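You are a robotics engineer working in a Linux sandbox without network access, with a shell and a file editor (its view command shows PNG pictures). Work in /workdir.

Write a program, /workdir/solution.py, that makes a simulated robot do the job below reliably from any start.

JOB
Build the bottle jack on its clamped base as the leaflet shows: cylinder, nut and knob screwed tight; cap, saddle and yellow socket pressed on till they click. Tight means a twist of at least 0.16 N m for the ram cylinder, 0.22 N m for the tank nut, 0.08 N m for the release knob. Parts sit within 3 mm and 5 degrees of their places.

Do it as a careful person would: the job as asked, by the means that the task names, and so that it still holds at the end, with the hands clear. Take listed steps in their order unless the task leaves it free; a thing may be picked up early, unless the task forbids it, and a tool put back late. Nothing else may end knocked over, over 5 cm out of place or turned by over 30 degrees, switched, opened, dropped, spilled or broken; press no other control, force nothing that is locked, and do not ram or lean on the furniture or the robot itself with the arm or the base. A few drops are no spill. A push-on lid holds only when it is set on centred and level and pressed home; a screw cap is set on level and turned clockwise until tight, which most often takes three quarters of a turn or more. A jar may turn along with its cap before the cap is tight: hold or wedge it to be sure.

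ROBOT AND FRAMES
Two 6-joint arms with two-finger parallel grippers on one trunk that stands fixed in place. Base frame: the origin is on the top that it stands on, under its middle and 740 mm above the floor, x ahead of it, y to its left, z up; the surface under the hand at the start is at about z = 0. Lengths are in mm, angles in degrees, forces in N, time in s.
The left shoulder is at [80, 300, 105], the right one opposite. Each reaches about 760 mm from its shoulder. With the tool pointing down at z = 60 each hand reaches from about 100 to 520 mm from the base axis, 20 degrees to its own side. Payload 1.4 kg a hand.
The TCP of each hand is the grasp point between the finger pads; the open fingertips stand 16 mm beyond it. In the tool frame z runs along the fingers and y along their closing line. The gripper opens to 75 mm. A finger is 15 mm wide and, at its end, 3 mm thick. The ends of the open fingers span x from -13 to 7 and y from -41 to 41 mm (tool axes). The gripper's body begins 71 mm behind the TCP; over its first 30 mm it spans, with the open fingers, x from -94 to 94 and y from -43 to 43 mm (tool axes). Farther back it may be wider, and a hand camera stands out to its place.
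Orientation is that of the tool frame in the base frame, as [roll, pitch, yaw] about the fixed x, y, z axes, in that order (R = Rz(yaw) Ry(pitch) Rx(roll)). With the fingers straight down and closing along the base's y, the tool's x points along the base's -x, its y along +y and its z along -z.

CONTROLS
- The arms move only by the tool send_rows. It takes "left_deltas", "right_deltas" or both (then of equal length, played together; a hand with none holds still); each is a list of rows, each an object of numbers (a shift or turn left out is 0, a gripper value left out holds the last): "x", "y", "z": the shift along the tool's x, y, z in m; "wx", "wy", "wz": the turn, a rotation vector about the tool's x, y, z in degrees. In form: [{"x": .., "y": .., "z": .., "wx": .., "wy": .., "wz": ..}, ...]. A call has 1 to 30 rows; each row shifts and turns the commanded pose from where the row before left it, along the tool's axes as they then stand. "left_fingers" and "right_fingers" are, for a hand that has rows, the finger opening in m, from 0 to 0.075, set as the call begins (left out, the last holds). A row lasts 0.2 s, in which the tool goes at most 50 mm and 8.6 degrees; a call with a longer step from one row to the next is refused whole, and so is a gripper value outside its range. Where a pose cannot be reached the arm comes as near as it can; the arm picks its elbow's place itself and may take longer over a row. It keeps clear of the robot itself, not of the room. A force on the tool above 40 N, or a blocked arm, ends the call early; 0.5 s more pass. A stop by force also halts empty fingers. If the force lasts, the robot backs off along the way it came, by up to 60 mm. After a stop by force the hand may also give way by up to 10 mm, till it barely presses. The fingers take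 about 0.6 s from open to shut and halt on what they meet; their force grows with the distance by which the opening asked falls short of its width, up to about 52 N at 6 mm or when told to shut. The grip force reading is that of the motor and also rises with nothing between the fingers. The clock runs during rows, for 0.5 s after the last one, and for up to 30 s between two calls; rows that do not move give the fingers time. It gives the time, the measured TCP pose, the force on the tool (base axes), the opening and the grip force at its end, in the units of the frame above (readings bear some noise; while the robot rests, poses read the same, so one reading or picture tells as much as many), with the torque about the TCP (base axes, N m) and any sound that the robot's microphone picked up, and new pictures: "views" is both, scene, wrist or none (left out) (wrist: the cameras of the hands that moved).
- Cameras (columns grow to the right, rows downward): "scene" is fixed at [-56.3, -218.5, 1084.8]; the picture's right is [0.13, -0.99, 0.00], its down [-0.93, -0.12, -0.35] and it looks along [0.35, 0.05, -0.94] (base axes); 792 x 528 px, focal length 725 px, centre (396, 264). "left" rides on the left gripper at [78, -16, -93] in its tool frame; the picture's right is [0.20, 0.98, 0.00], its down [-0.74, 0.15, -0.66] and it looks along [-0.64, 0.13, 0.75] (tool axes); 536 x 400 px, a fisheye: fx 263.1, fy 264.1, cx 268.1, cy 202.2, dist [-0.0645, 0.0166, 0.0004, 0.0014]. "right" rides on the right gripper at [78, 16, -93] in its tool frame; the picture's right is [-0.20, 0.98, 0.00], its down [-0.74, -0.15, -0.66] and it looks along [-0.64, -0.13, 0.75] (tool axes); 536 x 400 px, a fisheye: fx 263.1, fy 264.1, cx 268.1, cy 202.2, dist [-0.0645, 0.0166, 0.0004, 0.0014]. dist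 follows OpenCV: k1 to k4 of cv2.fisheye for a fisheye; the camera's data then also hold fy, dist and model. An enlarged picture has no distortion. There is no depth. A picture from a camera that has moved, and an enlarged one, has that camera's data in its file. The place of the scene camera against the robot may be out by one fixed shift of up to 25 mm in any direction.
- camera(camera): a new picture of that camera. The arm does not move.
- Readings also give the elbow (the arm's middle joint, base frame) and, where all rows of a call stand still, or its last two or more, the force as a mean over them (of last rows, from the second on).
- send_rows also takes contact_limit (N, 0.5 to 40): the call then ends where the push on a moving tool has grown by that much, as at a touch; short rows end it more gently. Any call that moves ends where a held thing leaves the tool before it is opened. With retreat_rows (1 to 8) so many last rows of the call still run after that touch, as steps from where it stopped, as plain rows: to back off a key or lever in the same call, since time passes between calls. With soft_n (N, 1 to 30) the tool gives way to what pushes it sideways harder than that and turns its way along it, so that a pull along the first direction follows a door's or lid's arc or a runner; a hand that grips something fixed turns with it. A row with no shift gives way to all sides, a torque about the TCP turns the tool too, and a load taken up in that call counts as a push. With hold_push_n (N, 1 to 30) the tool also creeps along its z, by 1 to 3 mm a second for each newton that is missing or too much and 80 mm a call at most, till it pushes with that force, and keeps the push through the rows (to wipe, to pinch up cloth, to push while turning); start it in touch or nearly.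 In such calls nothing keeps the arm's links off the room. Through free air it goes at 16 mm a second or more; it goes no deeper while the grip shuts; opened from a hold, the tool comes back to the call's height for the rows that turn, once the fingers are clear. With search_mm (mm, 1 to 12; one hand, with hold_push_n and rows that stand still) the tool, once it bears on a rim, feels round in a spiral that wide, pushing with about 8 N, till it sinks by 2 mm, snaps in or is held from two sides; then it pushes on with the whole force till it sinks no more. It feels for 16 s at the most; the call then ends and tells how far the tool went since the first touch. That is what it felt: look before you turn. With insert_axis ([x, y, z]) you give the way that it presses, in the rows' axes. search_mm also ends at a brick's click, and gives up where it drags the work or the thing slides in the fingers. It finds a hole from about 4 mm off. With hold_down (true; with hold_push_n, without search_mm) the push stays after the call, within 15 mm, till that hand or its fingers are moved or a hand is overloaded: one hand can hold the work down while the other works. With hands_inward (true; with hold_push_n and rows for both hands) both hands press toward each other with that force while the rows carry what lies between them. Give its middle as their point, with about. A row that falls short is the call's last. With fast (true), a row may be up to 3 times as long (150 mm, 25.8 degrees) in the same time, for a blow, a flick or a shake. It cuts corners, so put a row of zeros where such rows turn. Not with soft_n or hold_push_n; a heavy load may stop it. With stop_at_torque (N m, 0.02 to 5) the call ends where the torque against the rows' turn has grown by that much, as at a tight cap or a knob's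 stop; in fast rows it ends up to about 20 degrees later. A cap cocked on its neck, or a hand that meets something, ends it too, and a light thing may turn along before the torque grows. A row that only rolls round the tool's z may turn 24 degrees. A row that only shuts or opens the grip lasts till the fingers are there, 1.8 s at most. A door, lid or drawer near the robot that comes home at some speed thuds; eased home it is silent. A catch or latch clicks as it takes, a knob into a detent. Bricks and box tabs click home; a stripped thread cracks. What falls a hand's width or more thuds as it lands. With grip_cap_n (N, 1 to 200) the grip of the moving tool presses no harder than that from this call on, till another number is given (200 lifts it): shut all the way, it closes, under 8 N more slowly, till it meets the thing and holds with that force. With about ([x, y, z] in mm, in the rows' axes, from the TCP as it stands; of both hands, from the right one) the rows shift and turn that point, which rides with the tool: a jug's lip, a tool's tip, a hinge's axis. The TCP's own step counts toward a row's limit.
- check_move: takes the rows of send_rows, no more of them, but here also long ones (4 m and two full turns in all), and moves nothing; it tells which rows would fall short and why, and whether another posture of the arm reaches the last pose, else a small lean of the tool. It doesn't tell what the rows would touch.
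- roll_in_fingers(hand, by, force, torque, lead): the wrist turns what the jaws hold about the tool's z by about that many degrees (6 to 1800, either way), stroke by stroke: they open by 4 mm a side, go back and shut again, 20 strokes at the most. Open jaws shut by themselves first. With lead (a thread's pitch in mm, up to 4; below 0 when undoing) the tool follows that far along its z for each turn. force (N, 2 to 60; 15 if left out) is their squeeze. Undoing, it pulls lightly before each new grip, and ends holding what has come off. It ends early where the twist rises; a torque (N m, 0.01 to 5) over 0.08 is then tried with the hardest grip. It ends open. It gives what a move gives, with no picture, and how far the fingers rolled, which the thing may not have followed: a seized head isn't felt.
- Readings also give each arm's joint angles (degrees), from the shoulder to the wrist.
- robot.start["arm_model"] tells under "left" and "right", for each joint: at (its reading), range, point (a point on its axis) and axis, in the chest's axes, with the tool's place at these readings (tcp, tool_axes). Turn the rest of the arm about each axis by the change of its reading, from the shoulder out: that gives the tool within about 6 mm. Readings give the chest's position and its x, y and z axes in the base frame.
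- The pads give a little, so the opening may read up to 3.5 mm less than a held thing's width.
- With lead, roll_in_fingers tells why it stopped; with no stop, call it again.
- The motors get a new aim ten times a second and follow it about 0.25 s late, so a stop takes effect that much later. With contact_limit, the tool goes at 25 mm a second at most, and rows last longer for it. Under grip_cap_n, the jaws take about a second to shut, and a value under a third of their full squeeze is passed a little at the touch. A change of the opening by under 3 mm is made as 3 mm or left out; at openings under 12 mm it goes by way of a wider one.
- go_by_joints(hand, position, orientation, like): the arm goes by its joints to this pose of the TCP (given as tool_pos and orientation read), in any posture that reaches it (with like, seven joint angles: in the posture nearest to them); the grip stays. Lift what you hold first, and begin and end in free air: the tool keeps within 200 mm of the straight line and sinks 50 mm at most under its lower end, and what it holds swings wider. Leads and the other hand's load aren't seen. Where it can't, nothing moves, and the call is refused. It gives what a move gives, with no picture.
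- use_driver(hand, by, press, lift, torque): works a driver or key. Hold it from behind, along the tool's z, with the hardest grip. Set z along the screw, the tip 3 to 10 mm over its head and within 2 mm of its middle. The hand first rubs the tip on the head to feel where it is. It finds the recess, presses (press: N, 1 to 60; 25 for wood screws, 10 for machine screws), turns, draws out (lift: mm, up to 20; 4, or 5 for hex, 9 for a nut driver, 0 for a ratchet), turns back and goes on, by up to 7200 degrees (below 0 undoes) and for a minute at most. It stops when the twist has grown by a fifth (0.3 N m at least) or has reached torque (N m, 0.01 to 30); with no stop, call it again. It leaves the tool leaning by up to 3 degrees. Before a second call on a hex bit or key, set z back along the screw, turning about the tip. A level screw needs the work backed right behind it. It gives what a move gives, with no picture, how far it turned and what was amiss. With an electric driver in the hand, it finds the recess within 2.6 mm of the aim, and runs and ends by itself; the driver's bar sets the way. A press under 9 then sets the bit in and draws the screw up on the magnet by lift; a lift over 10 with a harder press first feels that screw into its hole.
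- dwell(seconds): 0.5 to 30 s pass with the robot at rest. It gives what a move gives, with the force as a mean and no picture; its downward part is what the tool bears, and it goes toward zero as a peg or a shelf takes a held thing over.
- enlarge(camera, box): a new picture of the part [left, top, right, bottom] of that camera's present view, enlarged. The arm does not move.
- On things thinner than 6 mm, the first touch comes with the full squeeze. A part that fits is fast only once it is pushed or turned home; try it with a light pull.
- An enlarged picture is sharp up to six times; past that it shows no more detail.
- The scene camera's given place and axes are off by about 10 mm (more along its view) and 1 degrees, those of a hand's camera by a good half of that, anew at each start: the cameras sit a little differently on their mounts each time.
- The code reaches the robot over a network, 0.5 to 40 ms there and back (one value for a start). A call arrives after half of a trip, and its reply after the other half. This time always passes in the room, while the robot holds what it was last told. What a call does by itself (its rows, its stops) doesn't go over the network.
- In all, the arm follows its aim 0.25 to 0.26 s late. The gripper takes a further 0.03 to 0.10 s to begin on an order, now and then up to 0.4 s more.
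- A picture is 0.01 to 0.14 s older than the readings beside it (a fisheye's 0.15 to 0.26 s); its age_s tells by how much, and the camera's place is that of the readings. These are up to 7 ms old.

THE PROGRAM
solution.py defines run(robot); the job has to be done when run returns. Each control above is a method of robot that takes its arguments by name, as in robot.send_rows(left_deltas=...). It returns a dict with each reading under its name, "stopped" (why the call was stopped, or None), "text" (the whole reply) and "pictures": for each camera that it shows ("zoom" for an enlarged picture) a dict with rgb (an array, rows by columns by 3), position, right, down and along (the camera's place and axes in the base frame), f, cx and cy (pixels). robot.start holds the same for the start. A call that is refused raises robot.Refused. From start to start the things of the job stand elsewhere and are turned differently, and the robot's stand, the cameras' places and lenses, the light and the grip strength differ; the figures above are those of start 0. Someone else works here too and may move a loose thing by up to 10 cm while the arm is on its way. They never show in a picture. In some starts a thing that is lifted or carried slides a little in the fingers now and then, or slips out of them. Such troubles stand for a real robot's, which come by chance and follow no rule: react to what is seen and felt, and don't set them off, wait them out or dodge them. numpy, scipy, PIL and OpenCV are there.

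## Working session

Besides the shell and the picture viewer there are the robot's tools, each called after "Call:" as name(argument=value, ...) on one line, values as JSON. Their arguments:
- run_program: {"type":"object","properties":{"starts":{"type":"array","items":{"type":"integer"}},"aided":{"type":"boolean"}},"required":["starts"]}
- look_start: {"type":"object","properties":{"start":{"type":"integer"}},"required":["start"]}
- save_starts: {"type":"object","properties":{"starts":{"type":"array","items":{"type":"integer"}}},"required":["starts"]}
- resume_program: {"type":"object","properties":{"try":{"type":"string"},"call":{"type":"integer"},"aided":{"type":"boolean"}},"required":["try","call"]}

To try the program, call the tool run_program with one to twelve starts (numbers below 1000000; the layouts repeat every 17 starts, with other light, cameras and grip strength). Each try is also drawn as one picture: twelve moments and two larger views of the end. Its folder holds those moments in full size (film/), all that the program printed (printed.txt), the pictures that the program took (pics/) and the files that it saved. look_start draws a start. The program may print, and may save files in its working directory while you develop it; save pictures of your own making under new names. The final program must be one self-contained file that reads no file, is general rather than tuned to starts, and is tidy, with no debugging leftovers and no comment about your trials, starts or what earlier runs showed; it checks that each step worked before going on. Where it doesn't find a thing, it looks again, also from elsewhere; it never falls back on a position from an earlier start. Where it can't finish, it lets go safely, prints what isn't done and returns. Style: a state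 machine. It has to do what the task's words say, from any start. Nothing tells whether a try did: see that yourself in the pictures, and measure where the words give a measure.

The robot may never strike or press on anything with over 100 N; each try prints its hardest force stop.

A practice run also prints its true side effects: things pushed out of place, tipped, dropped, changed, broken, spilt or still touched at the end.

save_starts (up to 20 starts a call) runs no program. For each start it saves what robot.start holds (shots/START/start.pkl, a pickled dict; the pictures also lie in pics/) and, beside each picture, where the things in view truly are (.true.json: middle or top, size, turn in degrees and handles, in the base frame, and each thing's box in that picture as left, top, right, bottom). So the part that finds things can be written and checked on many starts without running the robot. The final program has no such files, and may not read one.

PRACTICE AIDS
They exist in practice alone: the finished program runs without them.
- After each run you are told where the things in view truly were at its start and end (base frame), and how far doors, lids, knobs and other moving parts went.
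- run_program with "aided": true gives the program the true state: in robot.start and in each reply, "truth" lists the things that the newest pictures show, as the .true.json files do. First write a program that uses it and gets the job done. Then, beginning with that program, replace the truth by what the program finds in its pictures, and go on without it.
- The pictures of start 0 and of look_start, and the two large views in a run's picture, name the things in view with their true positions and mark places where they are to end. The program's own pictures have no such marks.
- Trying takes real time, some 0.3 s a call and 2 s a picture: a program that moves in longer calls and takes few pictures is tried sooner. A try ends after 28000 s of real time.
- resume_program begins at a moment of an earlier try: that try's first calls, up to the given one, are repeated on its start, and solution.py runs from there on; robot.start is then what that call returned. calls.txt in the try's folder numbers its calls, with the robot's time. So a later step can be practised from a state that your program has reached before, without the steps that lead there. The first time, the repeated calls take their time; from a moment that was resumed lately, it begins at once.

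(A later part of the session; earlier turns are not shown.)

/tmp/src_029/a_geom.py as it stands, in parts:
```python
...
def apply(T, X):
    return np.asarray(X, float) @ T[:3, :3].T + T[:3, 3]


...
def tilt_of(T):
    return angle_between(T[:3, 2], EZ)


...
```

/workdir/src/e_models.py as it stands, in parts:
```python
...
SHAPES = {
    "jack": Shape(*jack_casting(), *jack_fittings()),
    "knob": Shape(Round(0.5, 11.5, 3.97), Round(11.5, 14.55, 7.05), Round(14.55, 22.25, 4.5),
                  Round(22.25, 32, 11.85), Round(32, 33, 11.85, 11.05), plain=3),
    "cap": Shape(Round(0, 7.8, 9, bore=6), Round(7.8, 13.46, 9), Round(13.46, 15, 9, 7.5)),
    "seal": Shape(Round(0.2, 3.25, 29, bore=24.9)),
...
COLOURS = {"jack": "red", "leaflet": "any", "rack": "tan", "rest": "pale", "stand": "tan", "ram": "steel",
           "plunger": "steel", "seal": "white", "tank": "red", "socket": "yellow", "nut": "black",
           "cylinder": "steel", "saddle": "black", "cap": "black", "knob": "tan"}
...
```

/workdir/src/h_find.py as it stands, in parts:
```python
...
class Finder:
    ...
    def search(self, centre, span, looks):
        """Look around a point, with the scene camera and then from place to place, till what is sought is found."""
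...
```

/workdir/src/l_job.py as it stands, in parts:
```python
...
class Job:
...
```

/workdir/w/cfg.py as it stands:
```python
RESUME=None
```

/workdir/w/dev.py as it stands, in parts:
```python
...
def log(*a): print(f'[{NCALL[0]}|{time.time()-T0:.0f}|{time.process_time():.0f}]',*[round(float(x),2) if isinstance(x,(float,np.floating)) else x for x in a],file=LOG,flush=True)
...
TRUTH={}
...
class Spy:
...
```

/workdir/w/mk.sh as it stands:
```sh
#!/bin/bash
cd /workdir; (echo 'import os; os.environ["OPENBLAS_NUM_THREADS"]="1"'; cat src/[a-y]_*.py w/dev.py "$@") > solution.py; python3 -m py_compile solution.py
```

```bash
cd /workdir; python3 - <<'EOF'
import glob,re,numpy as np,collections
res=collections.defaultdict(list)
for f in sorted(glob.glob('runs/03[2-8]_start*/log.txt')):
    name=None;tz=[];st=[]
    for l in open(f):
        m=re.search(r'STATE (\w+) (\w+)',l)
        if m:
            if name and st: res[name].append((f[5:17],np.median([s[2] for s in st[:-1]]) if len(st)>1 else np.nan,st[-1][2],np.mean(tz[-5:]),sum(s[3] for s in st),st[-1][1]))
            name=m.group(2) if m.group(1)=='fasten' and m.group(2) in('knob','cylinder','nut') else None;st=[];buf=[]
        elif name and ' stroke ' in l: st.append([float(x) for x in l.split('stroke')[1].split()]);tz=buf;buf=[]
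        elif name and 'Tz' in l: buf.append(float(re.search(r'Tz (\S+)',l).group(1)))
for n,r in res.items():
    a=np.array([x[1:] for x in r]);print(n,len(a))
    for k,t in enumerate(['free','last','-','total','h']): print('  ',t,np.nanpercentile(a[:,k],[0,5,25,50,75,95,100]).round(2))
    print('  net',np.nanpercentile(a[:,1]-a[:,0],[0,5,25,50,75,95,100]).round(2))
EOF
```

```text
knob 57
   free [0.03 0.03 0.05 0.06 0.06 0.07 0.08]
   last [0.13 0.18 0.23 0.3  0.33 0.37 0.41]
   - [0.05 0.06 0.11 0.33 0.36 0.4  0.42]
   total [2167.5 2167.5 2182.5 2182.5 2197.5 2197.5 2197.5]
   h [-1.76 -1.25 -0.6  -0.27  0.22  0.86  1.36]
  net [0.08 0.13 0.18 0.24 0.28 0.33 0.35]
cylinder 57
   free [0.03 0.04 0.05 0.06 0.07 0.07 0.09]
   last [0.09 0.26 0.4  0.51 0.59 0.69 0.73]
   - [0.04 0.07 0.11 0.13 0.45 0.59 0.74]
   total [ 120.  1087.5 1087.5 1102.5 1102.5 1102.5 1102.5]
   h [-13.31  -1.38  -0.67  -0.13   0.27   0.91   1.91]
  net [0.17 0.22 0.35 0.46 0.54 0.63 0.7 ]
nut 55
   free [0.04 0.05 0.06 0.08 0.09 0.1  0.1 ]
   last [0.33 0.39 0.42 0.47 0.49 0.55 0.64]
   - [0.07 0.09 0.1  0.11 0.14 0.54 0.65]
   total [1117.5 1117.5 1117.5 1117.5 1117.5 1117.5 1132.5]
   h [-1.36 -1.   -0.58 -0.09  0.16  0.64  1.08]
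  net [0.29 0.31 0.35 0.39 0.41 0.47 0.6 ]
```

```bash
cd /workdir; grep -n "stroke" runs/03[2-8]_start*/log.txt | awk '$4<-5' | head -20; grep -c "" /dev/null; grep -n "stroke" runs/03[2-8]_start*/log.txt | awk '$6!=120 && $6!=105 && $6!=90 && $6!=75 && $6!=60 && $5<0.2' | head
```

```text
runs/034_start158/log.txt:528:[430|1094|43] stroke 0.12 -13.31 0.09 120.0 900.0
0
runs/034_start161/log.txt:298:[248|713|25] stroke -0.0 -0.84 0.18 22.5 -180.0
runs/036_start180/log.txt:281:[230|395|28] stroke -0.0 0.17 0.17 37.5 -180.0
runs/036_start182/log.txt:503:[421|674|51] stroke 0.55 -0.49 0.18 22.5 -180.0
runs/036_start187/log.txt:288:[238|406|27] stroke -0.0 -1.19 0.18 22.5 -180.0
runs/038_start195/log.txt:315:[260|496|43] stroke -0.0 0.22 0.13 22.5 -180.0
```

```bash
cd /workdir; w/lg 034_start158 415 475 | cut -c1-150 | grep -v "examine\|jack left\|jack right"; w/lg 038_start195 243 262 | cut -c1-150; w/lg 036_start182 405 422 | cut -c1-150
```

```text
415 > l 3 688.5 [-0.7 2. 28.2] tilt [-0.1 -0.4] F [0.2 -0.9 -0.9] L [6.4 2.2 13.2] Tz 0.02 w 31.3 50.3 stops so far: 1, the hardest at 42 N
416 > l 3 689.6 [-0.7 2. 28.2] tilt [-0.1 -0.4] F [1.4 -1.6 -0.4] L [5. 1.9 13.2] Tz 0.0 w 31.3 50.6 stops so far: 1, the hardest at 42 N
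417 > l 3 690.8 [-1.4 1.3 27.7] tilt [0. -0.4] F [0.8 -1. -1.1] L [4.6 1.5 13.6] Tz 0.01 w 31.3 50.3 stops so far: 1, the hardest at 42 N
418 > l 3 691.9 [-0.9 0.7 27.6] tilt [0.2 -0.5] F [2.8 -2.2 0.5] L [4.5 1.2 13.8] Tz 0.02 w 31.3 51.0 stops so far: 1, the hardest at 42 N
419 > l 3 693.0 [-0.9 0.7 27.6] tilt [0.2 -0.5] F [1.6 -1.4 0.] L [4.4 0.6 12.5] Tz 0.02 w 31.3 50.9 stops so far: 1, the hardest at 42 N
420 > l 3 694.2 [-1.5 -0.5 26.3] tilt [0.3 -0.3] F [2.5 -2.1 0.4] L [5.4 -0.3 12.6] Tz 0.01 w 31.3 51.3 stops so far: 1, the hardest at 42 N
421 > l 3 695.3 [-1.5 -0.4 26.1] tilt [0.4 -0.5] F [-1.6 1.3 -0.6] L [6.4 -1.3 11.5] Tz -0.05 w 31.3 51.4 stops so far: 1, the hardest at 42 N
422 > l 3 696.4 [-1.4 -0.5 25.8] tilt [0.4 -0.4] F [-3.6 2.9 -1.1] L [7.3 -2.4 10.6] Tz -0.02 w 31.3 50.4 stops so far: 1, the hardest at 42 N
423 > l 3 697.6 [-1.2 -0.3 25.4] tilt [0.7 -0.1] F [-2.8 2.3 0.3] L [8.2 -2.8 9.8] Tz -0.03 w 31.3 51.7 stops so far: 1, the hardest at 42 N
424 > l 3 698.7 [-0.7 -0.6 25.2] tilt [0.5 -0.1] F [-1.8 1.1 0.4] L [8.4 -4. 8.9] Tz 0.02 w 31.3 51.2 stops so far: 1, the hardest at 42 N
425 > l 3 699.8 [-0.5 -0.3 24.3] tilt [0.6 0.1] F [-3.5 2.8 0.] L [9.4 -3.8 8.5] Tz -0.01 w 31.3 50.6 stops so far: 1, the hardest at 42 N
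426 > l 3 701.0 [-0.5 0.1 23.6] tilt [0.7 0.1] F [-2.2 1.8 1.1] L [10. -3.7 8.] Tz -0.02 w 31.3 51.1 stops so far: 1, the hardest at 42 N
426 entered [-0.07 -0.47 5.25] [-0.45 0.56 18.39]
427 > l 3 702.1 [-0. 0.8 22.] tilt [0.6 -0.1] F [2. -1.8 2.] L [7.9 -3.1 7.6] Tz -0.04 w 31.4 50.7 stops so far: 1, the hardest at 42 N
428 > l 3 703.2 [0.4 1.4 18.5] tilt [0.2 -0.6] F [3.6 -2.9 2.4] L [6.5 -2.7 8.9] Tz 0.02 w 31.4 51.2 stops so far: 1, the hardest at 42 N
429 held cylinder 0.39 0.14 0.33 [-0.28 -0.19 0.01 -0.25 0.24 0.02] 0.56
429 stalled [0.87 0.85 0.12] -0.0
429 STATE fasten cylinder
430 > l 24 708.7 [-8.4 -6.7 5.1] tilt [1.7 2.2] F [1.2 -1.1 1.2] L [4.1 -3.4 6.8] Tz 0.09 w 31.3 51.4 stops so far: 1, the hardest at 42 N
430 stroke 0.12 -13.31 0.09 120.0 900.0
431 > l 4 710.0 [-8.4 -7. 4.6] tilt [1.7 2.] F [1.4 -0.5 4.4] L [0.4 0. 0.5] Tz 0.05 w 31.3 50.7 stops so far: 1, the hardest at 42 N
432 > l 3 cap=200 fingers=0.042 711.4 [-12. -10.6 5.3] tilt [2.3 2.6] F [0.8 -0.2 5.2] L [3.7 -3.1 0.] Tz -0.02 w 42.1 0.0 stops so far: 1, the hardes
433 > l 19 715.7 [1.2 -2.2 9.9] tilt [0.5 0.4] F [3.5 -3.1 1.4] L [1.5 1.1 9.1] Tz -0.05 w 42.2 0.0 stops so far: 1, the hardest at 42 N
434 > l 4 717.0 [-2.5 0.3 15.1] tilt [0.4 0.5] F [0.3 -0.4 -1.] L [1.4 -0.8 12.5] Tz -0.01 w 42.2 0.1 stops so far: 1, the hardest at 42 N
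435 > l 3 718.2 [-1.6 0.9 17.9] tilt [0. 0.2] F [1.3 -1.5 0.2] L [1.5 -1.3 13.1] Tz -0.02 w 42.2 0.0 stops so far: 1, the hardest at 42 N
436 > l 3 cap=55 fingers=0.0 719.5 [-1.7 0.8 18.1] tilt [0. 0.2] F [-0.1 0.2 -0.7] L [1.6 -1.4 12.9] Tz 0.01 w 0.0 37.0 stops so far: 1, the hardest a
437 > l 3 cap=200 fingers=0.042 721.0 [-2. 1.7 18.8] tilt [0.2 -0.] F [1.1 -1.1 -0.2] L [-0.3 0.3 -0.7] Tz 0.01 w 41.9 0.1 stops so far: 1, the hardes
437 SETBACK fasten the fingers did not close on the cylinder
437 STATE recover cylinder
438 > r 0 seconds=1 722.6 [500.8 -194.7 323.1] tilt [30.3 22.5] F [-0. 0. 0.1] L [-0.7 -0.5 0.1] Tz 0.01 w 68.0 0.0 stops so far: 1, the hardest at 42
439 > l 3 cap=200 fingers=0.042 723.7 [-0.1 9.5 56.4] tilt [2.5 12.] F [0.8 -0.7 -0.3] L [-0.3 0.3 -0.7] Tz 0.0 w 41.9 0.0 stops so far: 1, the hardes
440 > l 13 726.8 [-3.1 -7.9 138.8] tilt [2.7 12.1] F [-1.2 1.1 -1.3] L [-0.3 1.1 0.3] Tz 0.0 w 41.9 0.1 stops so far: 1, the hardest at 42 N
440 STATE check cylinder
442 sight left cylinder 0.2 -0.11 0.81 [-3.42 1.29 6.09 6.3 -1.21 0.04] 0.12
443 > l 20 731.8 [-49.3 -3.3 175.7] tilt [23.3 -0.2] F [-0.2 -0.6 -0.3] L [-0.7 1.2 -1.3] Tz 0.02 w 41.9 0.1 stops so far: 1, the hardest at 42 N
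445 sight left cylinder 0.23 -0.11 0.81 [-0.68 1.49 -7.15 -3.58 2.52 0.8] 0.16
446 > l 25 737.9 [-431.7 -198.9 319.7] tilt [-30.8 21.7] F [1.1 -0.3 0.8] L [1. -0.6 2.3] Tz 0.04 w 41.9 0.0 stops so far: 1, the hardest at 42 N
447 > r 25 743.4 [39.3 2.1 178.] tilt [-23. 0.5] F [-3.5 -2.7 -3.] L [0. -1. -1.4] Tz 0.02 w 68.0 0.1 stops so far: 1, the hardest at 42 N
449 sight right cylinder 0.26 0.14 0.94 [-0.03 -3.86 4.35 1.19 0.11 -0.19] 0.45
449 STATE locate cylinder
450 STATE seek cylinder
451 wide scene
452 > r 25 749.9 [501.2 -193.8 322.] tilt [30.3 22.7] F [0.4 0.3 -0.1] L [-1.1 0.1 1.] Tz 0.04 w 68.0 0.1 stops so far: 1, the hardest at 42 N
453 > l 16 753.6 [-128.2 -168.8 202.1] tilt [37. 22.8] F [1.1 1.1 2.] L [-0.3 -1.3 -0.4] Tz 0.0 w 41.9 0.0 stops so far: 1, the hardest at 42 N
454 wide left
456 > l 16 758.5 [-429.2 -195.5 322.7] tilt [-30.6 21.8] F [1.1 -0.4 0.5] L [-1.8 1.5 -0.5] Tz -0.03 w 41.9 0.1 stops so far: 1, the hardest at 42 N
457 > r 17 762.4 [148. -31. 223.4] tilt [-39.7 2.2] F [0.4 -0.7 0.2] L [2.6 0.1 0.4] Tz 0.01 w 68.0 0.0 stops so far: 1, the hardest at 42 N
458 wide right
461 > r 17 767.8 [500.4 -191. 323.] tilt [30. 22.6] F [0.6 -0. -1.] L [-4. -0.8 0.1] Tz 0.01 w 68.0 0.1 stops so far: 1, the hardest at 42 N
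462 > l 20 772.3 [-105.7 -13. 127.7] tilt [25.8 8.5] F [-1.5 0.1 -0.2] L [0. -0.6 -1.] Tz -0.02 w 41.9 0.1 stops so far: 1, the hardest at 42 N
463 locate cylinder left [(0.59, [355.0, 49.0, 16.0], 90), (0.55, [389.0, 146.0, 16.0], 90), (0.38, [336.0, 120.0, 14.0], 91), (0.35, [381.0, 150.0, 1
464 > l 28 779.5 [-95.5 16. 133.8] tilt [9.1 -5.5] F [-1.1 0.8 0.1] L [2.1 1.2 0.5] Tz -0.02 w 41.9 0.0 stops so far: 1, the hardest at 42 N
465 locate cylinder left [(0.89, [382.0, 153.0, 15.0], 77), (0.78, [341.0, 53.0, 41.0], 106), (0.75, [343.0, 55.0, 53.0], 111), (0.49, [380.0, 136.0, 
465 STATE locate cylinder
467 > l 4 787.2 [-95. 10. 143.] tilt [8.9 -5.9] F [0.3 0.3 -1.4] L [-0.1 0.6 3.5] Tz 0.02 w 41.9 0.1 stops so far: 1, the hardest at 42 N
468 locate cylinder left [(0.91, [382.0, 151.0, 15.0], 76), (0.53, [371.0, 124.0, 0.0], 0), (0.45, [369.0, 135.0, 16.0], 90), (0.44, [337.0, 34.0, 16.
469 > l 13 791.7 [-36.4 -83.6 118.3] tilt [-18.2 36.5] F [0.5 0.4 0.] L [-0.1 -1. -0.3] Tz 0.0 w 41.9 0.0 stops so far: 1, the hardest at 42 N
470 locate cylinder left [(0.92, [382.0, 152.0, 15.0], 74), (0.85, [341.0, 53.0, 45.0], 106), (0.46, [380.0, 158.0, 15.0], 90), (0.46, [362.0, 49.0, 1
470 STATE plan cylinder
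470 PLAN cylinder -1000.0 [] False
470 PLAN cylinder -9.48 [('right', 50, np.float64(70.0), [300.0, -240.0, 0.0], 0, 0), ('right', 20, np.float64(70.0), [365.0, 37.0, 18.0], 0, np.int64
470 STATE take cylinder
471 > l 30 808.7 [-432.3 -196.9 321.2] tilt [-31. 21.6] F [0.7 -0.8 -0.6] L [-0.3 -1.7 0.9] Tz 0.1 w 41.9 0.0 stops so far: 1, the hardest at 42 N
472 > l 2 809.6 [-432.6 -197.3 321.2] tilt [-31.1 21.4] F [0.5 -0.4 -0.7] L [-0.3 -1.7 0.9] Tz 0.04 w 41.9 0.1 stops so far: 1, the hardest at 42 N
473 > r 3 cap=200 fingers=0.04 811.0 [500.3 -191.5 323.5] tilt [30.1 22.6] F [0.4 -0.2 0.9] L [-2.3 -0.7 -0.4] Tz 0.03 w 40.0 0.0 stops so far: 1, the
474 > r 29 817.4 [-18.7 2.5 82.3] tilt [-32. -10.6] F [-3.9 -3.1 -0.9] L [1.2 -0.9 -0.1] Tz 0.02 w 40.0 0.0 stops so far: 1, the hardest at 42 N
475 sight right cylinder 0.67 0.44 1.0 [1.06 -0.44 0.91 0.5 -0.17 0.28] 0.79
243 > r 0 seconds=0.5 519.4 [51.1 -41.8 21.5] tilt [-1. -0.] F [-0.7 -1.7 1.2] L [-2. 4.2 -5.3] Tz 0.08 w 22.7 31.1
244 > r 0 seconds=0.5 520.4 [51.1 -41.8 21.5] tilt [-1. -0.] F [-0.3 -2.1 1.1] L [-2. 4.2 -5.3] Tz 0.06 w 22.7 31.6
245 > r 0 seconds=0.5 521.4 [51.1 -41.8 21.5] tilt [-1. -0.] F [-0.8 -2.3 1.2] L [-2. 4.2 -5.3] Tz 0.06 w 22.7 31.6
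246 > r 0 seconds=0.5 522.4 [51.1 -41.8 21.5] tilt [-1. -0.] F [-0.5 -1.8 1.4] L [-2. 4.2 -5.3] Tz 0.01 w 22.7 31.7
246 stroke 0.42 -1.05 0.01 120.0 -60.0
247 > r 4 523.7 [51.5 -41.4 21.8] tilt [-1.2 0.] F [-0.9 -0.1 -0.] L [-0.5 0.3 -0.3] Tz -0.01 w 22.9 32.0
248 > r 3 cap=200 fingers=0.034 525.0 [51.1 -41.3 21.4] tilt [-1. -0.] F [0.6 1.9 0.3] L [-0.4 -0.1 0.1] Tz 0.02 w 33.8 0.1
249 > r 18 529.2 [48. -40.3 23.4] tilt [0.4 -0.2] F [-0.4 -0.4 -0.4] L [-0.5 -0.4 -0.3] Tz 0.0 w 33.8 0.1
250 > r 3 cap=35 fingers=0.0 530.7 [48.3 -39.9 23.5] tilt [0.4 -0.3] F [-0.5 0.4 -0.] L [-0.8 -0.1 -0.4] Tz -0.02 w 22.7 31.0
251 > r 6 532.4 [48.1 -38.9 22.9] tilt [-0.2 -0.6] F [0.3 -3.6 4.] L [-7.2 -10. -11.7] Tz 0.45 w 22.9 32.0
252 > r 0 seconds=0.5 533.4 [48.1 -39. 22.9] tilt [-0.2 -0.6] F [0.7 -1.3 3.9] L [-7.4 -9.8 -11.7] Tz 0.27 w 22.9 31.9
253 > r 0 seconds=0.5 534.4 [48.2 -38.8 22.9] tilt [-0.2 -0.6] F [0.9 -0.3 3.] L [-7.4 -9.8 -11.7] Tz 0.25 w 22.9 31.9
254 > r 0 seconds=0.5 535.5 [48. -39. 22.9] tilt [-0.2 -0.5] F [1.1 -0.1 3.2] L [-7.4 -9.8 -11.7] Tz 0.22 w 22.9 32.0
255 > r 0 seconds=0.5 536.5 [48. -39. 22.9] tilt [-0.2 -0.5] F [0.8 -0.2 3.1] L [-7.4 -9.8 -11.7] Tz 0.18 w 22.9 32.8
256 > r 2 537.4 [49.4 -39.6 22.8] tilt [-0.5 -0.5] F [1.2 -1.3 3.3] L [-7.4 -8.4 -11.7] Tz 0.25 w 22.7 31.7
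257 > r 0 seconds=0.5 538.4 [49.3 -39.8 22.8] tilt [-0.4 -0.5] F [0.9 -0.7 3.5] L [-7.4 -8.4 -11.7] Tz 0.25 w 22.7 31.7
258 > r 0 seconds=0.5 539.4 [49.3 -39.8 22.8] tilt [-0.4 -0.5] F [1.1 -0.3 3.1] L [-7.4 -8.4 -11.7] Tz 0.19 w 22.7 31.8
259 > r 0 seconds=0.5 540.4 [49.3 -39.8 22.8] tilt [-0.4 -0.5] F [1.2 -0.2 3.2] L [-7.4 -8.4 -11.7] Tz 0.17 w 22.7 30.7
260 > r 0 seconds=0.5 541.4 [49.3 -39.7 22.8] tilt [-0.4 -0.5] F [1.4 0.9 2.8] L [-7.8 -8.1 -11.7] Tz 0.13 w 22.7 30.8
260 stroke -0.0 0.22 0.13 22.5 -180.0
261 > r 5 543.0 [49. -39.6 23.2] tilt [-0.5 -0.4] F [0.5 -0.5 0.6] L [-0. -0.5 -0.4] Tz 0.06 w 22.7 31.3
262 > r 3 cap=200 fingers=0.034 544.3 [49.1 -39.5 23.3] tilt [-0.5 -0.4] F [1.2 1.2 0.] L [-0.1 -0.3 -0.5] Tz 0.0 w 33.6 0.0
405 > r 0 seconds=0.5 761.6 [402.4 -148.5 323.2] tilt [30.9 22.5] F [-0.3 -0.1 -0.2] L [0.9 -0. 0.4] Tz 0.03 w 33.8 0.1
406 > r 0 seconds=0.5 762.6 [402.4 -148.5 323.2] tilt [30.9 22.5] F [-0. -0.2 -0.1] L [0.9 -0. 0.4] Tz -0.01 w 33.8 0.1
406 stroke 0.75 -0.55 0.09 60.0 -120.0
407 > l 5 764.2 [50.5 -40.7 22.2] tilt [0. -0.1] F [-2.6 2.4 0.4] L [0.2 0.3 -0.6] Tz 0.01 w 22.7 30.7
408 > l 3 cap=200 fingers=0.034 765.5 [50.8 -41.2 22.7] tilt [-0.1 0.1] F [-1.7 1.3 -0.6] L [0.2 0.3 -1.] Tz 0.0 w 33.7 0.0
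409 > l 10 768.1 [48.5 -38.9 21.9] tilt [0.2 0.4] F [0.9 -1.2 0.4] L [-0.1 -0.5 1.4] Tz -0.02 w 33.7 0.1
410 > l 3 769.2 [50.1 -41. 22.4] tilt [0. 0.5] F [0.8 -0.3 -1.2] L [0.3 -0.4 1.6] Tz -0.02 w 33.7 0.0
411 > l 3 cap=35 fingers=0.0 770.8 [50. -40.7 22.5] tilt [0.1 0.4] F [0.4 -0.1 -0.5] L [0. -0.5 1.5] Tz 0.0 w 22.7 31.8
412 > l 7 772.7 [49. -41.9 21.8] tilt [0.2 0.2] F [-1.8 1.2 0.3] L [-5. 8.5 -15.] Tz 0.27 w 22.8 32.4
413 > r 0 seconds=0.5 773.8 [402.4 -148.5 323.2] tilt [30.9 22.5] F [0.2 0.1 0.1] L [0.9 -0. 0.4] Tz -0.02 w 33.8 0.0
414 > r 0 seconds=0.5 774.8 [402.4 -148.5 323.2] tilt [30.9 22.5] F [0. 0.1 0.1] L [0.9 -0. 0.4] Tz 0.02 w 33.8 0.0
415 > r 0 seconds=0.5 775.8 [402.4 -148.5 323.2] tilt [30.9 22.5] F [-0. -0. -0.] L [0.9 -0. 0.4] Tz -0.04 w 33.8 0.1
416 > r 0 seconds=0.5 776.8 [402.4 -148.5 323.2] tilt [30.9 22.5] F [-0. 0. 0.1] L [0.9 -0. 0.4] Tz 0.02 w 33.8 0.0
417 > l 2 777.8 [49.6 -41.5 21.6] tilt [0.2 0.4] F [-1.3 -0.2 -0.1] L [-3.8 9.6 -14.5] Tz 0.28 w 22.7 31.8
418 > r 0 seconds=0.5 778.8 [402.5 -148.5 323.2] tilt [30.9 22.5] F [0. 0. -0.4] L [0.8 -0. 0.4] Tz 0.03 w 33.8 0.2
419 > r 0 seconds=0.5 779.8 [402.5 -148.5 323.2] tilt [30.9 22.5] F [-0. 0. -0.] L [0.8 -0. 0.4] Tz -0.02 w 33.8 0.0
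420 > r 0 seconds=0.5 780.9 [402.5 -148.5 323.2] tilt [30.9 22.5] F [0.1 0.3 0.] L [0.8 -0. 0.4] Tz -0.02 w 33.8 0.1
421 > r 0 seconds=0.5 781.9 [402.4 -148.5 323.2] tilt [30.9 22.5] F [0.1 -0.1 0.2] L [0.9 -0. 0.4] Tz 0.02 w 33.8 0.0
421 stroke 0.55 -0.49 0.18 22.5 -180.0
422 > l 5 783.5 [49.9 -40.8 22.4] tilt [0.1 0.2] F [1.5 -1.9 -0.2] L [0.6 0.8 -0.7] Tz 0.01 w 22.7 32.0
```

```bash
cd /workdir; cat > w/exp11.py <<'EOF'
def run(robot):
    robot=Spy(robot)
    try:
        job=Job(robot);c=job.cell
        def take2():
            c.built.append(job.name);return job.next_part
        take2.__name__='take';job.take=take2
        job.run(job.wake)
        ns=[n for n in c.things if n in TRUTH and n!='leaflet']
        A=np.array([apply(c.things[n],SHAPES[n].middle)[:2] for n in ns]);B=np.array([TRUTH[n]['centre'][:2] for n in ns])
        a=(A-A.mean(0))@(1,1j);b=(B-B.mean(0))@(1,1j);r=(b*a.conj()).sum();e=np.abs(b-a*r/abs(r))
        log('RESID',{n:round(float(x),1) for n,x in zip(ns,e) if x>5},'unseen',[n for n in COLOURS if n not in c.things],'tilt',[(n,TRUTH[n]['tilt'],round(tilt_of(c.things[n]))) for n in ns if abs((TRUTH[n]['tilt'] or 0)-tilt_of(c.things[n]))>5])
        log('END',c.built)
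    except Exception:
        import traceback;log(traceback.format_exc());print('CRASH')
EOF
w/mk.sh w/cfg.py w/exp11.py
```

```text
(no output)
```

Call:
run_program(starts=[1000,1001,1002,1003,1004,1005,1006,1007,1008,1009,1010,1011], aided=true)

```text
start 1000: the program ran to its end; ended at 362 s after 158 calls; force stops 0; side effects: none; picture: runs/039_start1000/film.png
truly, at the start (base frame, mm): tank seal middle [325.0, -295.0, 14.0], turned -103.0 degrees; jack ram middle [350.0, 281.0, 77.0], turned -111.0 degrees; oil tank middle [378.0, 454.0, 50.0], turned -98.0 degrees; pump plunger middle [296.0, 302.0, 36.0], turned -111.0 degrees; overload valve cap middle [130.0, -206.0, 8.0], turned 63.0 degrees; release knob middle [228.0, -187.0, 17.0], turned 80.0 degrees; ram cylinder middle [430.0, 51.0, 56.0], turned 111.0 degrees; tank nut middle [194.0, 117.0, 12.0], turned 155.0 degrees; jack saddle middle [401.0, -239.0, 8.0], turned 0.0 degrees; handle socket middle [433.0, -39.0, 16.0], turned 176.0 degrees; tube rack middle [357.0, 278.0, 13.0], turned -111.0 degrees; seal rest middle [325.0, -295.0, 6.0], turned -103.0 degrees; valve stand middle [380.0, -150.0, 11.0], turned -90.0 degrees; leaflet middle [614.0, -211.0, 133.0], turned -89.0 degrees
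truly, at the end (base frame, mm): tank seal middle [325.0, -295.0, 14.0], turned -103.0 degrees; jack ram middle [350.0, 281.0, 77.0], turned -111.0 degrees; oil tank middle [378.0, 454.0, 50.0], turned -98.0 degrees; pump plunger middle [296.0, 302.0, 36.0], turned -111.0 degrees; release knob middle [228.0, -187.0, 17.0], turned 80.0 degrees; ram cylinder middle [430.0, 51.0, 56.0], turned 111.0 degrees; tank nut middle [194.0, 117.0, 12.0], turned 155.0 degrees; jack saddle middle [401.0, -239.0, 8.0], turned 0.0 degrees; handle socket middle [433.0, -39.0, 16.0], turned 176.0 degrees; seal rest middle [325.0, -295.0, 6.0], turned -103.0 degrees; tube rack middle [357.0, 278.0, 13.0], turned -111.0 degrees
find_jack: the jack's base is not to be seen
The jack is built.

start 1001: the program ran to its end; ended at 297 s after 133 calls; force stops 0; side effects: none; picture: runs/039_start1001/film.png
truly, at the start (base frame, mm): tank seal middle [330.0, -296.0, 14.0], turned -102.0 degrees; jack ram middle [425.0, 219.0, 77.0], turned -76.0 degrees; oil tank middle [413.0, 422.0, 50.0], turned -31.0 degrees; pump plunger middle [368.0, 205.0, 36.0], turned -76.0 degrees; overload valve cap middle [361.0, -106.0, 8.0], turned -43.0 degrees; release knob middle [450.0, -106.0, 17.0], turned 6.0 degrees; ram cylinder middle [482.0, -50.0, 56.0], turned -94.0 degrees; jack saddle middle [170.0, -154.0, 8.0], turned -97.0 degrees; handle socket middle [245.0, 91.0, 16.0], turned 172.0 degrees; tube rack middle [432.0, 220.0, 13.0], turned -76.0 degrees; seal rest middle [330.0, -296.0, 6.0], turned -102.0 degrees; valve stand middle [430.0, -200.0, 11.0], turned -90.0 degrees; leaflet middle [616.0, -364.0, 133.0], turned -89.0 degrees
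truly, at the end (base frame, mm): tank seal middle [330.0, -296.0, 14.0], turned -102.0 degrees; jack ram middle [425.0, 219.0, 77.0], turned -76.0 degrees; oil tank middle [413.0, 422.0, 50.0], turned -31.0 degrees; pump plunger middle [368.0, 205.0, 36.0], turned -76.0 degrees; overload valve cap middle [361.0, -106.0, 8.0], turned -43.0 degrees; release knob middle [450.0, -106.0, 17.0], turned 6.0 degrees; ram cylinder middle [482.0, -50.0, 56.0], turned -94.0 degrees; tank nut middle [158.0, 332.0, 12.0], turned 29.0 degrees; jack saddle middle [170.0, -154.0, 8.0], turned -97.0 degrees; handle socket middle [245.0, 91.0, 16.0], turned 172.0 degrees; seal rest middle [330.0, -296.0, 6.0], turned -102.0 degrees
The jack is built.

start 1002: the program ran to its end; ended at 292 s after 122 calls; force stops 0; side effects: none; picture: runs/039_start1002/film.png
truly, at the start (base frame, mm): tank seal middle [336.0, -587.0, 14.0], turned -104.0 degrees; jack ram middle [464.0, -117.0, 77.0], turned -68.0 degrees; oil tank middle [132.0, -1.0, 50.0], turned -28.0 degrees; pump plunger middle [411.0, -139.0, 36.0], turned -68.0 degrees; overload valve cap middle [227.0, -358.0, 8.0], turned 155.0 degrees; release knob middle [477.0, -268.0, 17.0], turned -67.0 degrees; ram cylinder middle [174.0, -209.0, 56.0], turned 60.0 degrees; tank nut middle [230.0, -288.0, 12.0], turned 93.0 degrees; jack saddle middle [258.0, -482.0, 8.0], turned -162.0 degrees; handle socket middle [557.0, -295.0, 16.0], turned 52.0 degrees; tube rack middle [471.0, -114.0, 13.0], turned -68.0 degrees; valve stand middle [430.0, -500.0, 11.0], turned -90.0 degrees; seal rest middle [336.0, -587.0, 6.0], turned -104.0 degrees; leaflet middle [588.0, -573.0, 133.0], turned -93.0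 degrees
truly, at the end (base frame, mm): tank seal middle [336.0, -587.0, 14.0], turned -104.0 degrees; jack ram middle [464.0, -117.0, 77.0], turned -68.0 degrees; oil tank middle [132.0, -1.0, 50.0], turned -28.0 degrees; pump plunger middle [411.0, -139.0, 36.0], turned -68.0 degrees; overload valve cap middle [227.0, -358.0, 8.0], turned 155.0 degrees; release knob middle [477.0, -268.0, 17.0], turned -67.0 degrees; ram cylinder middle [174.0, -209.0, 56.0], turned 60.0 degrees; tank nut middle [230.0, -288.0, 12.0], turned 93.0 degrees; jack saddle middle [258.0, -482.0, 8.0], turned -162.0 degrees; handle socket middle [557.0, -295.0, 16.0], turned 52.0 degrees; seal rest middle [336.0, -587.0, 6.0], turned -104.0 degrees; valve stand middle [430.0, -500.0, 11.0], turned -90.0 degrees
The jack is built.

start 1003: the program ran to its end; ended at 276 s after 126 calls; force stops 0; side effects: none; picture: runs/039_start1003/film.png
truly, at the start (base frame, mm): tank seal middle [282.0, -246.0, 14.0], turned -81.0 degrees; jack ram middle [345.0, 170.0, 77.0], turned -59.0 degrees; oil tank middle [410.0, 345.0, 50.0], turned -23.0 degrees; pump plunger middle [295.0, 140.0, 36.0], turned -59.0 degrees; overload valve cap middle [285.0, -39.0, 8.0], turned 4.0 degrees; release knob middle [260.0, -119.0, 17.0], turned 131.0 degrees; ram cylinder middle [442.0, -23.0, 56.0], turned 68.0 degrees; tank nut middle [113.0, 35.0, 12.0], turned -74.0 degrees; jack saddle middle [210.0, -67.0, 8.0], turned 104.0 degrees; handle socket middle [484.0, 89.0, 16.0], turned -169.0 degrees; valve stand middle [430.0, -200.0, 11.0], turned -90.0 degrees; tube rack middle [351.0, 174.0, 13.0], turned -59.0 degrees; seal rest middle [282.0, -246.0, 6.0], turned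 -81.0 degrees; leaflet middle [599.0, -386.0, 133.0], turned -84.0 degrees
truly, at the end (base frame, mm): jack ram middle [345.0, 170.0, 77.0], turned -59.0 degrees; oil tank middle [410.0, 345.0, 50.0], turned -23.0 degrees; pump plunger middle [295.0, 140.0, 36.0], turned -59.0 degrees; ram cylinder middle [442.0, -23.0, 56.0], turned 68.0 degrees; tank nut middle [113.0, 35.0, 12.0], turned -74.0 degrees; handle socket middle [484.0, 89.0, 16.0], turned -169.0 degrees
The jack is built.

start 1004: the program ran to its end; ended at 285 s after 137 calls; force stops 0; side effects: none; picture: runs/039_start1004/film.png
truly, at the start (base frame, mm): tank seal middle [230.0, 37.0, 14.0], turned -122.0 degrees; jack ram middle [705.0, 211.0, 77.0], turned -139.0 degrees; oil tank middle [490.0, 21.0, 50.0], turned 25.0 degrees; pump plunger middle [667.0, 255.0, 36.0], turned -139.0 degrees; overload valve cap middle [220.0, -17.0, 8.0], turned -124.0 degrees; release knob middle [342.0, 276.0, 17.0], turned -96.0 degrees; ram cylinder middle [477.0, 397.0, 56.0], turned 12.0 degrees; tank nut middle [456.0, 270.0, 12.0], turned -17.0 degrees; jack saddle middle [129.0, 61.0, 8.0], turned -152.0 degrees; handle socket middle [370.0, 372.0, 16.0], turned -13.0 degrees; leaflet middle [457.0, -236.0, 133.0], turned -136.0 degrees; valve stand middle [375.0, -21.0, 11.0], turned -135.0 degrees; seal rest middle [230.0, 37.0, 6.0], turned -122.0 degrees; tube rack middle [709.0, 206.0, 13.0], turned -139.0 degrees
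truly, at the end (base frame, mm): tank seal middle [230.0, 37.0, 14.0], turned -122.0 degrees; jack ram middle [705.0, 211.0, 77.0], turned -139.0 degrees; oil tank middle [490.0, 21.0, 50.0], turned 25.0 degrees; pump plunger middle [667.0, 255.0, 36.0], turned -139.0 degrees; overload valve cap middle [220.0, -17.0, 8.0], turned -124.0 degrees; release knob middle [342.0, 276.0, 17.0], turned -96.0 degrees; ram cylinder middle [477.0, 397.0, 56.0], turned 12.0 degrees; tank nut middle [456.0, 270.0, 12.0], turned -17.0 degrees; jack saddle middle [129.0, 61.0, 8.0], turned -152.0 degrees; handle socket middle [370.0, 372.0, 16.0], turned -13.0 degrees
The jack is built.

start 1005: the program ran to its end; ended at 386 s after 151 calls; force stops 0; side effects: none; picture: runs/039_start1005/film.png
truly, at the start (base frame, mm): tank seal middle [327.0, -514.0, 14.0], turned -126.0 degrees; jack ram middle [404.0, -8.0, 77.0], turned -83.0 degrees; oil tank middle [140.0, -20.0, 50.0], turned -29.0 degrees; pump plunger middle [347.0, -15.0, 36.0], turned -83.0 degrees; overload valve cap middle [273.0, -151.0, 8.0], turned -21.0 degrees; release knob middle [233.0, -250.0, 17.0], turned 106.0 degrees; ram cylinder middle [409.0, 101.0, 56.0], turned 14.0 degrees; tank nut middle [331.0, 147.0, 12.0], turned 109.0 degrees; jack saddle middle [120.0, -479.0, 8.0], turned 13.0 degrees; handle socket middle [304.0, -382.0, 16.0], turned 128.0 degrees; valve stand middle [430.0, -400.0, 11.0], turned -90.0 degrees; leaflet middle [591.0, -453.0, 133.0], turned -93.0 degrees; seal rest middle [327.0, -514.0, 6.0], turned -126.0 degrees; tube rack middle [411.0, -7.0, 13.0], turned -83.0 degrees
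truly, at the end (base frame, mm): tank seal middle [327.0, -514.0, 14.0], turned -126.0 degrees; jack ram middle [404.0, -8.0, 77.0], turned -83.0 degrees; oil tank middle [140.0, -20.0, 50.0], turned -29.0 degrees; overload valve cap middle [273.0, -151.0, 8.0], turned -21.0 degrees; release knob middle [233.0, -250.0, 17.0], turned 106.0 degrees; ram cylinder middle [409.0, 101.0, 56.0], turned 14.0 degrees; tank nut middle [331.0, 147.0, 12.0], turned 109.0 degrees; jack saddle middle [120.0, -479.0, 8.0], turned 13.0 degrees; handle socket middle [304.0, -382.0, 16.0], turned 128.0 degrees; seal rest middle [327.0, -514.0, 6.0], turned -126.0 degrees; valve stand middle [430.0, -400.0, 11.0], turned -90.0 degrees
The jack is built.

start 1006: the program ran to its end; ended at 327 s after 143 calls; force stops 0; side effects: none; picture: runs/039_start1006/film.png
truly, at the start (base frame, mm): tank seal middle [209.0, -428.0, 14.0], turned -124.0 degrees; jack ram middle [387.0, 88.0, 77.0], turned -91.0 degrees; oil tank middle [301.0, 1.0, 50.0], turned 170.0 degrees; pump plunger middle [329.0, 89.0, 36.0], turned -91.0 degrees; overload valve cap middle [257.0, -355.0, 8.0], turned 101.0 degrees; release knob middle [354.0, -286.0, 17.0], turned 87.0 degrees; ram cylinder middle [277.0, -180.0, 56.0], turned -13.0 degrees; tank nut middle [625.0, 129.0, 12.0], turned 20.0 degrees; jack saddle middle [492.0, -68.0, 8.0], turned -70.0 degrees; handle socket middle [220.0, -274.0, 16.0], turned -16.0 degrees; valve stand middle [430.0, -300.0, 11.0], turned -90.0 degrees; tube rack middle [394.0, 87.0, 13.0], turned -91.0 degrees; leaflet middle [614.0, -405.0, 133.0], turned -85.0 degrees; seal rest middle [209.0, -428.0, 6.0], turned -124.0 degrees
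truly, at the end (base frame, mm): tank seal middle [209.0, -428.0, 14.0], turned -124.0 degrees; jack ram middle [387.0, 88.0, 77.0], turned -91.0 degrees; oil tank middle [301.0, 1.0, 50.0], turned 170.0 degrees; pump plunger middle [329.0, 89.0, 36.0], turned -91.0 degrees; overload valve cap middle [257.0, -355.0, 8.0], turned 101.0 degrees; release knob middle [354.0, -286.0, 17.0], turned 87.0 degrees; ram cylinder middle [277.0, -180.0, 56.0], turned -13.0 degrees; jack saddle middle [492.0, -68.0, 8.0], turned -70.0 degrees; handle socket middle [220.0, -274.0, 16.0], turned -16.0 degrees; seal rest middle [209.0, -428.0, 6.0], turned -124.0 degrees
The jack is built.

start 1007: the program ran to its end; ended at 320 s after 128 calls; force stops 0; side effects: none; picture: runs/039_start1007/film.png
truly, at the start (base frame, mm): tank seal middle [169.0, -168.0, 14.0], turned -93.0 degrees; jack ram middle [399.0, 313.0, 77.0], turned -91.0 degrees; oil tank middle [161.0, 176.0, 50.0], turned -74.0 degrees; pump plunger middle [341.0, 314.0, 36.0], turned -91.0 degrees; overload valve cap middle [476.0, 182.0, 8.0], turned 10.0 degrees; release knob middle [519.0, -110.0, 17.0], turned 119.0 degrees; ram cylinder middle [169.0, 437.0, 56.0], turned 34.0 degrees; tank nut middle [244.0, 327.0, 12.0], turned 95.0 degrees; jack saddle middle [264.0, -317.0, 8.0], turned 95.0 degrees; handle socket middle [305.0, -93.0, 16.0], turned 53.0 degrees; tube rack middle [406.0, 313.0, 13.0], turned -91.0 degrees; valve stand middle [430.0, -100.0, 11.0], turned -90.0 degrees; leaflet middle [659.0, -187.0, 133.0], turned -88.0 degrees; seal rest middle [169.0, -168.0, 6.0], turned -93.0 degrees
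truly, at the end (base frame, mm): tank seal middle [169.0, -168.0, 14.0], turned -93.0 degrees; jack ram middle [399.0, 313.0, 77.0], turned -91.0 degrees; oil tank middle [161.0, 176.0, 50.0], turned -74.0 degrees; pump plunger middle [341.0, 314.0, 36.0], turned -91.0 degrees; overload valve cap middle [476.0, 182.0, 8.0], turned 10.0 degrees; release knob middle [530.0, -170.0, 17.0], turned -111.0 degrees; ram cylinder middle [169.0, 437.0, 56.0], turned 34.0 degrees; tank nut middle [244.0, 327.0, 12.0], turned 95.0 degrees; jack saddle middle [264.0, -317.0, 8.0], turned 95.0 degrees; handle socket middle [305.0, -93.0, 16.0], turned 53.0 degrees; tube rack middle [406.0, 313.0, 13.0], turned -91.0 degrees; seal rest middle [169.0, -168.0, 6.0], turned -93.0 degrees
The jack is built.

start 1008: the program ran to its end; ended at 277 s after 123 calls; force stops 0; side effects: none; picture: runs/039_start1008/film.png
truly, at the start (base frame, mm): tank seal middle [364.0, -352.0, 14.0], turned -59.0 degrees; jack ram middle [353.0, 250.0, 77.0], turned -119.0 degrees; oil tank middle [297.0, 393.0, 50.0], turned -1.0 degrees; pump plunger middle [303.0, 278.0, 36.0], turned -119.0 degrees; overload valve cap middle [443.0, -42.0, 8.0], turned -165.0 degrees; release knob middle [520.0, -167.0, 17.0], turned -141.0 degrees; ram cylinder middle [332.0, -125.0, 56.0], turned 90.0 degrees; tank nut middle [248.0, 67.0, 12.0], turned 152.0 degrees; jack saddle middle [266.0, -14.0, 8.0], turned 71.0 degrees; handle socket middle [157.0, -188.0, 16.0], turned 109.0 degrees; tube rack middle [359.0, 246.0, 13.0], turned -119.0 degrees; seal rest middle [364.0, -352.0, 6.0], turned -59.0 degrees; valve stand middle [430.0, -200.0, 11.0], turned -90.0 degrees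; leaflet middle [661.0, -202.0, 133.0], turned -92.0 degrees
truly, at the end (base frame, mm): tank seal middle [364.0, -352.0, 14.0], turned -59.0 degrees; jack ram middle [353.0, 250.0, 77.0], turned -119.0 degrees; oil tank middle [297.0, 393.0, 50.0], turned -1.0 degrees; pump plunger middle [303.0, 278.0, 36.0], turned -119.0 degrees; overload valve cap middle [443.0, -42.0, 8.0], turned -165.0 degrees; release knob middle [520.0, -167.0, 17.0], turned -141.0 degrees; ram cylinder middle [332.0, -125.0, 56.0], turned 90.0 degrees; tank nut middle [248.0, 67.0, 12.0], turned 152.0 degrees; handle socket middle [157.0, -188.0, 16.0], turned 109.0 degrees; seal rest middle [364.0, -352.0, 6.0], turned -59.0 degrees; tube rack middle [359.0, 246.0, 13.0], turned -119.0 degrees
The jack is built.

start 1009: the program ran to its end; ended at 2936 s after 962 calls; force stops 0; side effects: ja stand was pushed out of place; picture: runs/039_start1009/film.png
truly, at the start (base frame, mm): tank seal middle [278.0, -222.0, 14.0], turned -68.0 degrees; jack ram middle [283.0, 209.0, 77.0], turned -90.0 degrees; oil tank middle [481.0, 207.0, 50.0], turned 62.0 degrees; pump plunger middle [225.0, 209.0, 36.0], turned -90.0 degrees; overload valve cap middle [326.0, -237.0, 11.0], turned 71.0 degrees; release knob middle [272.0, -57.0, 17.0], turned 75.0 degrees; ram cylinder middle [310.0, 372.0, 56.0], turned 106.0 degrees; tank nut middle [535.0, 337.0, 12.0], turned 135.0 degrees; jack saddle middle [512.0, 99.0, 8.0], turned 45.0 degrees; handle socket middle [174.0, 4.0, 16.0], turned -172.0 degrees; tube rack middle [290.0, 209.0, 13.0], turned -90.0 degrees; seal rest middle [278.0, -222.0, 6.0], turned -68.0 degrees; valve stand middle [430.0, -150.0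, 11.0], turned -90.0 degrees; leaflet middle [599.0, -186.0, 133.0], turned -95.0 degrees
truly, at the end (base frame, mm): tank seal middle [278.0, -222.0, 14.0], turned -68.0 degrees; jack ram middle [283.0, 209.0, 77.0], turned -90.0 degrees; oil tank middle [414.0, 231.0, 44.0], turned 80.0 degrees; pump plunger middle [224.0, 209.0, 36.0], turned -90.0 degrees; overload valve cap middle [326.0, -237.0, 11.0], turned 71.0 degrees; ram cylinder middle [310.0, 372.0, 56.0], turned 106.0 degrees; tank nut middle [535.0, 337.0, 12.0], turned 135.0 degrees; jack saddle middle [495.0, 117.0, 8.0], turned 74.0 degrees; seal rest middle [278.0, -222.0, 6.0], turned -68.0 degrees; tube rack middle [289.0, 209.0, 13.0], turned -90.0 degrees
seek: the cylinder is not to be seen
seek: the cylinder is not to be seen
seek: the cylinder is not to be seen
seek: the tank is not to be seen
seek: the tank is not to be seen
seek: the tank is not to be seen
seek: the tank is not to be seen
Not done: tank, nut, saddle, plunger, socket

start 1010: the program ran to its end; ended at 324 s after 143 calls; force stops 0; side effects: none; picture: runs/039_start1010/film.png
truly, at the start (base frame, mm): tank seal middle [248.0, -266.0, 14.0], turned -71.0 degrees; jack ram middle [398.0, 215.0, 77.0], turned -106.0 degrees; oil tank middle [264.0, 346.0, 50.0], turned -97.0 degrees; pump plunger middle [342.0, 231.0, 36.0], turned -106.0 degrees; overload valve cap middle [138.0, -107.0, 8.0], turned 178.0 degrees; release knob middle [140.0, -55.0, 17.0], turned 75.0 degrees; ram cylinder middle [445.0, 31.0, 56.0], turned -154.0 degrees; tank nut middle [210.0, 183.0, 12.0], turned -89.0 degrees; jack saddle middle [305.0, -145.0, 8.0], turned -178.0 degrees; handle socket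 middle [20.0, -138.0, 16.0], turned -17.0 degrees; tube rack middle [405.0, 213.0, 13.0], turned -106.0 degrees; leaflet middle [534.0, -219.0, 133.0], turned -91.0 degrees; valve stand middle [380.0, -150.0, 11.0], turned -90.0 degrees; seal rest middle [248.0, -266.0, 6.0], turned -71.0 degrees
truly, at the end (base frame, mm): tank seal middle [248.0, -266.0, 14.0], turned -71.0 degrees; jack ram middle [398.0, 215.0, 77.0], turned -106.0 degrees; oil tank middle [264.0, 346.0, 50.0], turned -97.0 degrees; pump plunger middle [342.0, 231.0, 36.0], turned -106.0 degrees; overload valve cap middle [138.0, -107.0, 8.0], turned 178.0 degrees; ram cylinder middle [445.0, 31.0, 56.0], turned -154.0 degrees; tank nut middle [210.0, 183.0, 12.0], turned -89.0 degrees; handle socket middle [20.0, -138.0, 16.0], turned -17.0 degrees; seal rest middle [248.0, -266.0, 6.0], turned -71.0 degrees
The jack is built.

start 1011: the program ran to its end; ended at 292 s after 123 calls; force stops 0; side effects: none; picture: runs/039_start1011/film.png
truly, at the start (base frame, mm): tank seal middle [243.0, -230.0, 14.0], turned -126.0 degrees; jack ram middle [406.0, 132.0, 77.0], turned -94.0 degrees; oil tank middle [333.0, 353.0, 50.0], turned -5.0 degrees; pump plunger middle [348.0, 135.0, 36.0], turned -94.0 degrees; overload valve cap middle [421.0, -114.0, 8.0], turned -178.0 degrees; release knob middle [245.0, 41.0, 9.0], turned -109.0 degrees; ram cylinder middle [440.0, 304.0, 56.0], turned 49.0 degrees; tank nut middle [153.0, 125.0, 12.0], turned 98.0 degrees; jack saddle middle [166.0, -38.0, 8.0], turned -58.0 degrees; handle socket middle [145.0, -100.0, 16.0], turned 67.0 degrees; valve stand middle [380.0, -200.0, 11.0], turned -90.0 degrees; leaflet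 middle [575.0, -297.0, 133.0], turned -94.0 degrees; tube rack middle [413.0, 131.0, 13.0], turned -94.0 degrees; seal rest middle [243.0, -230.0, 6.0], turned -126.0 degrees
truly, at the end (base frame, mm): tank seal middle [243.0, -230.0, 14.0], turned -126.0 degrees; jack ram middle [406.0, 132.0, 77.0], turned -94.0 degrees; oil tank middle [333.0, 353.0, 50.0], turned -5.0 degrees; pump plunger middle [348.0, 135.0, 36.0], turned -94.0 degrees; overload valve cap middle [421.0, -114.0, 8.0], turned -178.0 degrees; ram cylinder middle [440.0, 304.0, 56.0], turned 49.0 degrees; tank nut middle [153.0, 125.0, 12.0], turned 98.0 degrees; jack saddle middle [166.0, -38.0, 8.0], turned -58.0 degrees; handle socket middle [145.0, -100.0, 16.0], turned 67.0 degrees; seal rest middle [243.0, -230.0, 6.0], turned -126.0 degrees
The jack is built.
```

```bash
cd /workdir; w/sum 039 "SETBACK|gone|BUG|RESID|seek" 200
```

```text
== 039_start1000 [158|475|69] END ['knob'
26 SETBACK find_jack the jack's base is not to be seen
158 RESID {} unseen [] tilt []
== 039_start1001 [133|418|68] END ['knob'
133 RESID {} unseen [] tilt []
== 039_start1002 [122|383|55] END ['knob'
122 RESID {} unseen [] tilt []
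== 039_start1003 [126|412|68] END ['knob'
126 RESID {} unseen [] tilt []
== 039_start1004 [137|410|57] END ['knob'
137 RESID {} unseen [] tilt []
== 039_start1005 [151|537|102] END ['knob
151 RESID {} unseen [] tilt []
== 039_start1006 [143|438|66] END ['knob'
143 RESID {} unseen [] tilt []
== 039_start1007 [128|423|70] END ['knob'
128 RESID {} unseen [] tilt []
== 039_start1008 [123|387|57] END ['knob'
123 RESID {} unseen [] tilt []
== 039_start1009 [962|2312|618] END ['kno
64 gone nut
64 gone cylinder
126 gone saddle
126 gone knob
170 STATE seek knob
194 STATE seek cylinder
207 STATE seek cylinder
322 SETBACK seek the cylinder is not to be seen
324 STATE seek cylinder
328 gone stand
334 gone tank
358 gone stand
442 SETBACK seek the cylinder is not to be seen
444 STATE seek cylinder
476 gone tank
518 STATE seek cylinder
525 gone tank
584 STATE seek cylinder
610 gone tank
696 SETBACK seek the cylinder is not to be seen
700 STATE seek cylinder
704 gone tank
751 STATE seek tank
799 SETBACK seek the tank is not to be seen
801 STATE seek tank
840 gone rest
840 SETBACK seek the tank is not to be seen
842 STATE seek tank
897 SETBACK seek the tank is not to be seen
899 STATE seek tank
961 SETBACK seek the tank is not to be seen
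962 RESID {'nut': 5.9, 'saddle': 20.4} unseen ['tank'] tilt []
== 039_start1010 [143|424|65] END ['knob'
143 RESID {} unseen [] tilt []
== 039_start1011 [123|390|55] END ['knob'
123 RESID {} unseen [] tilt []
```

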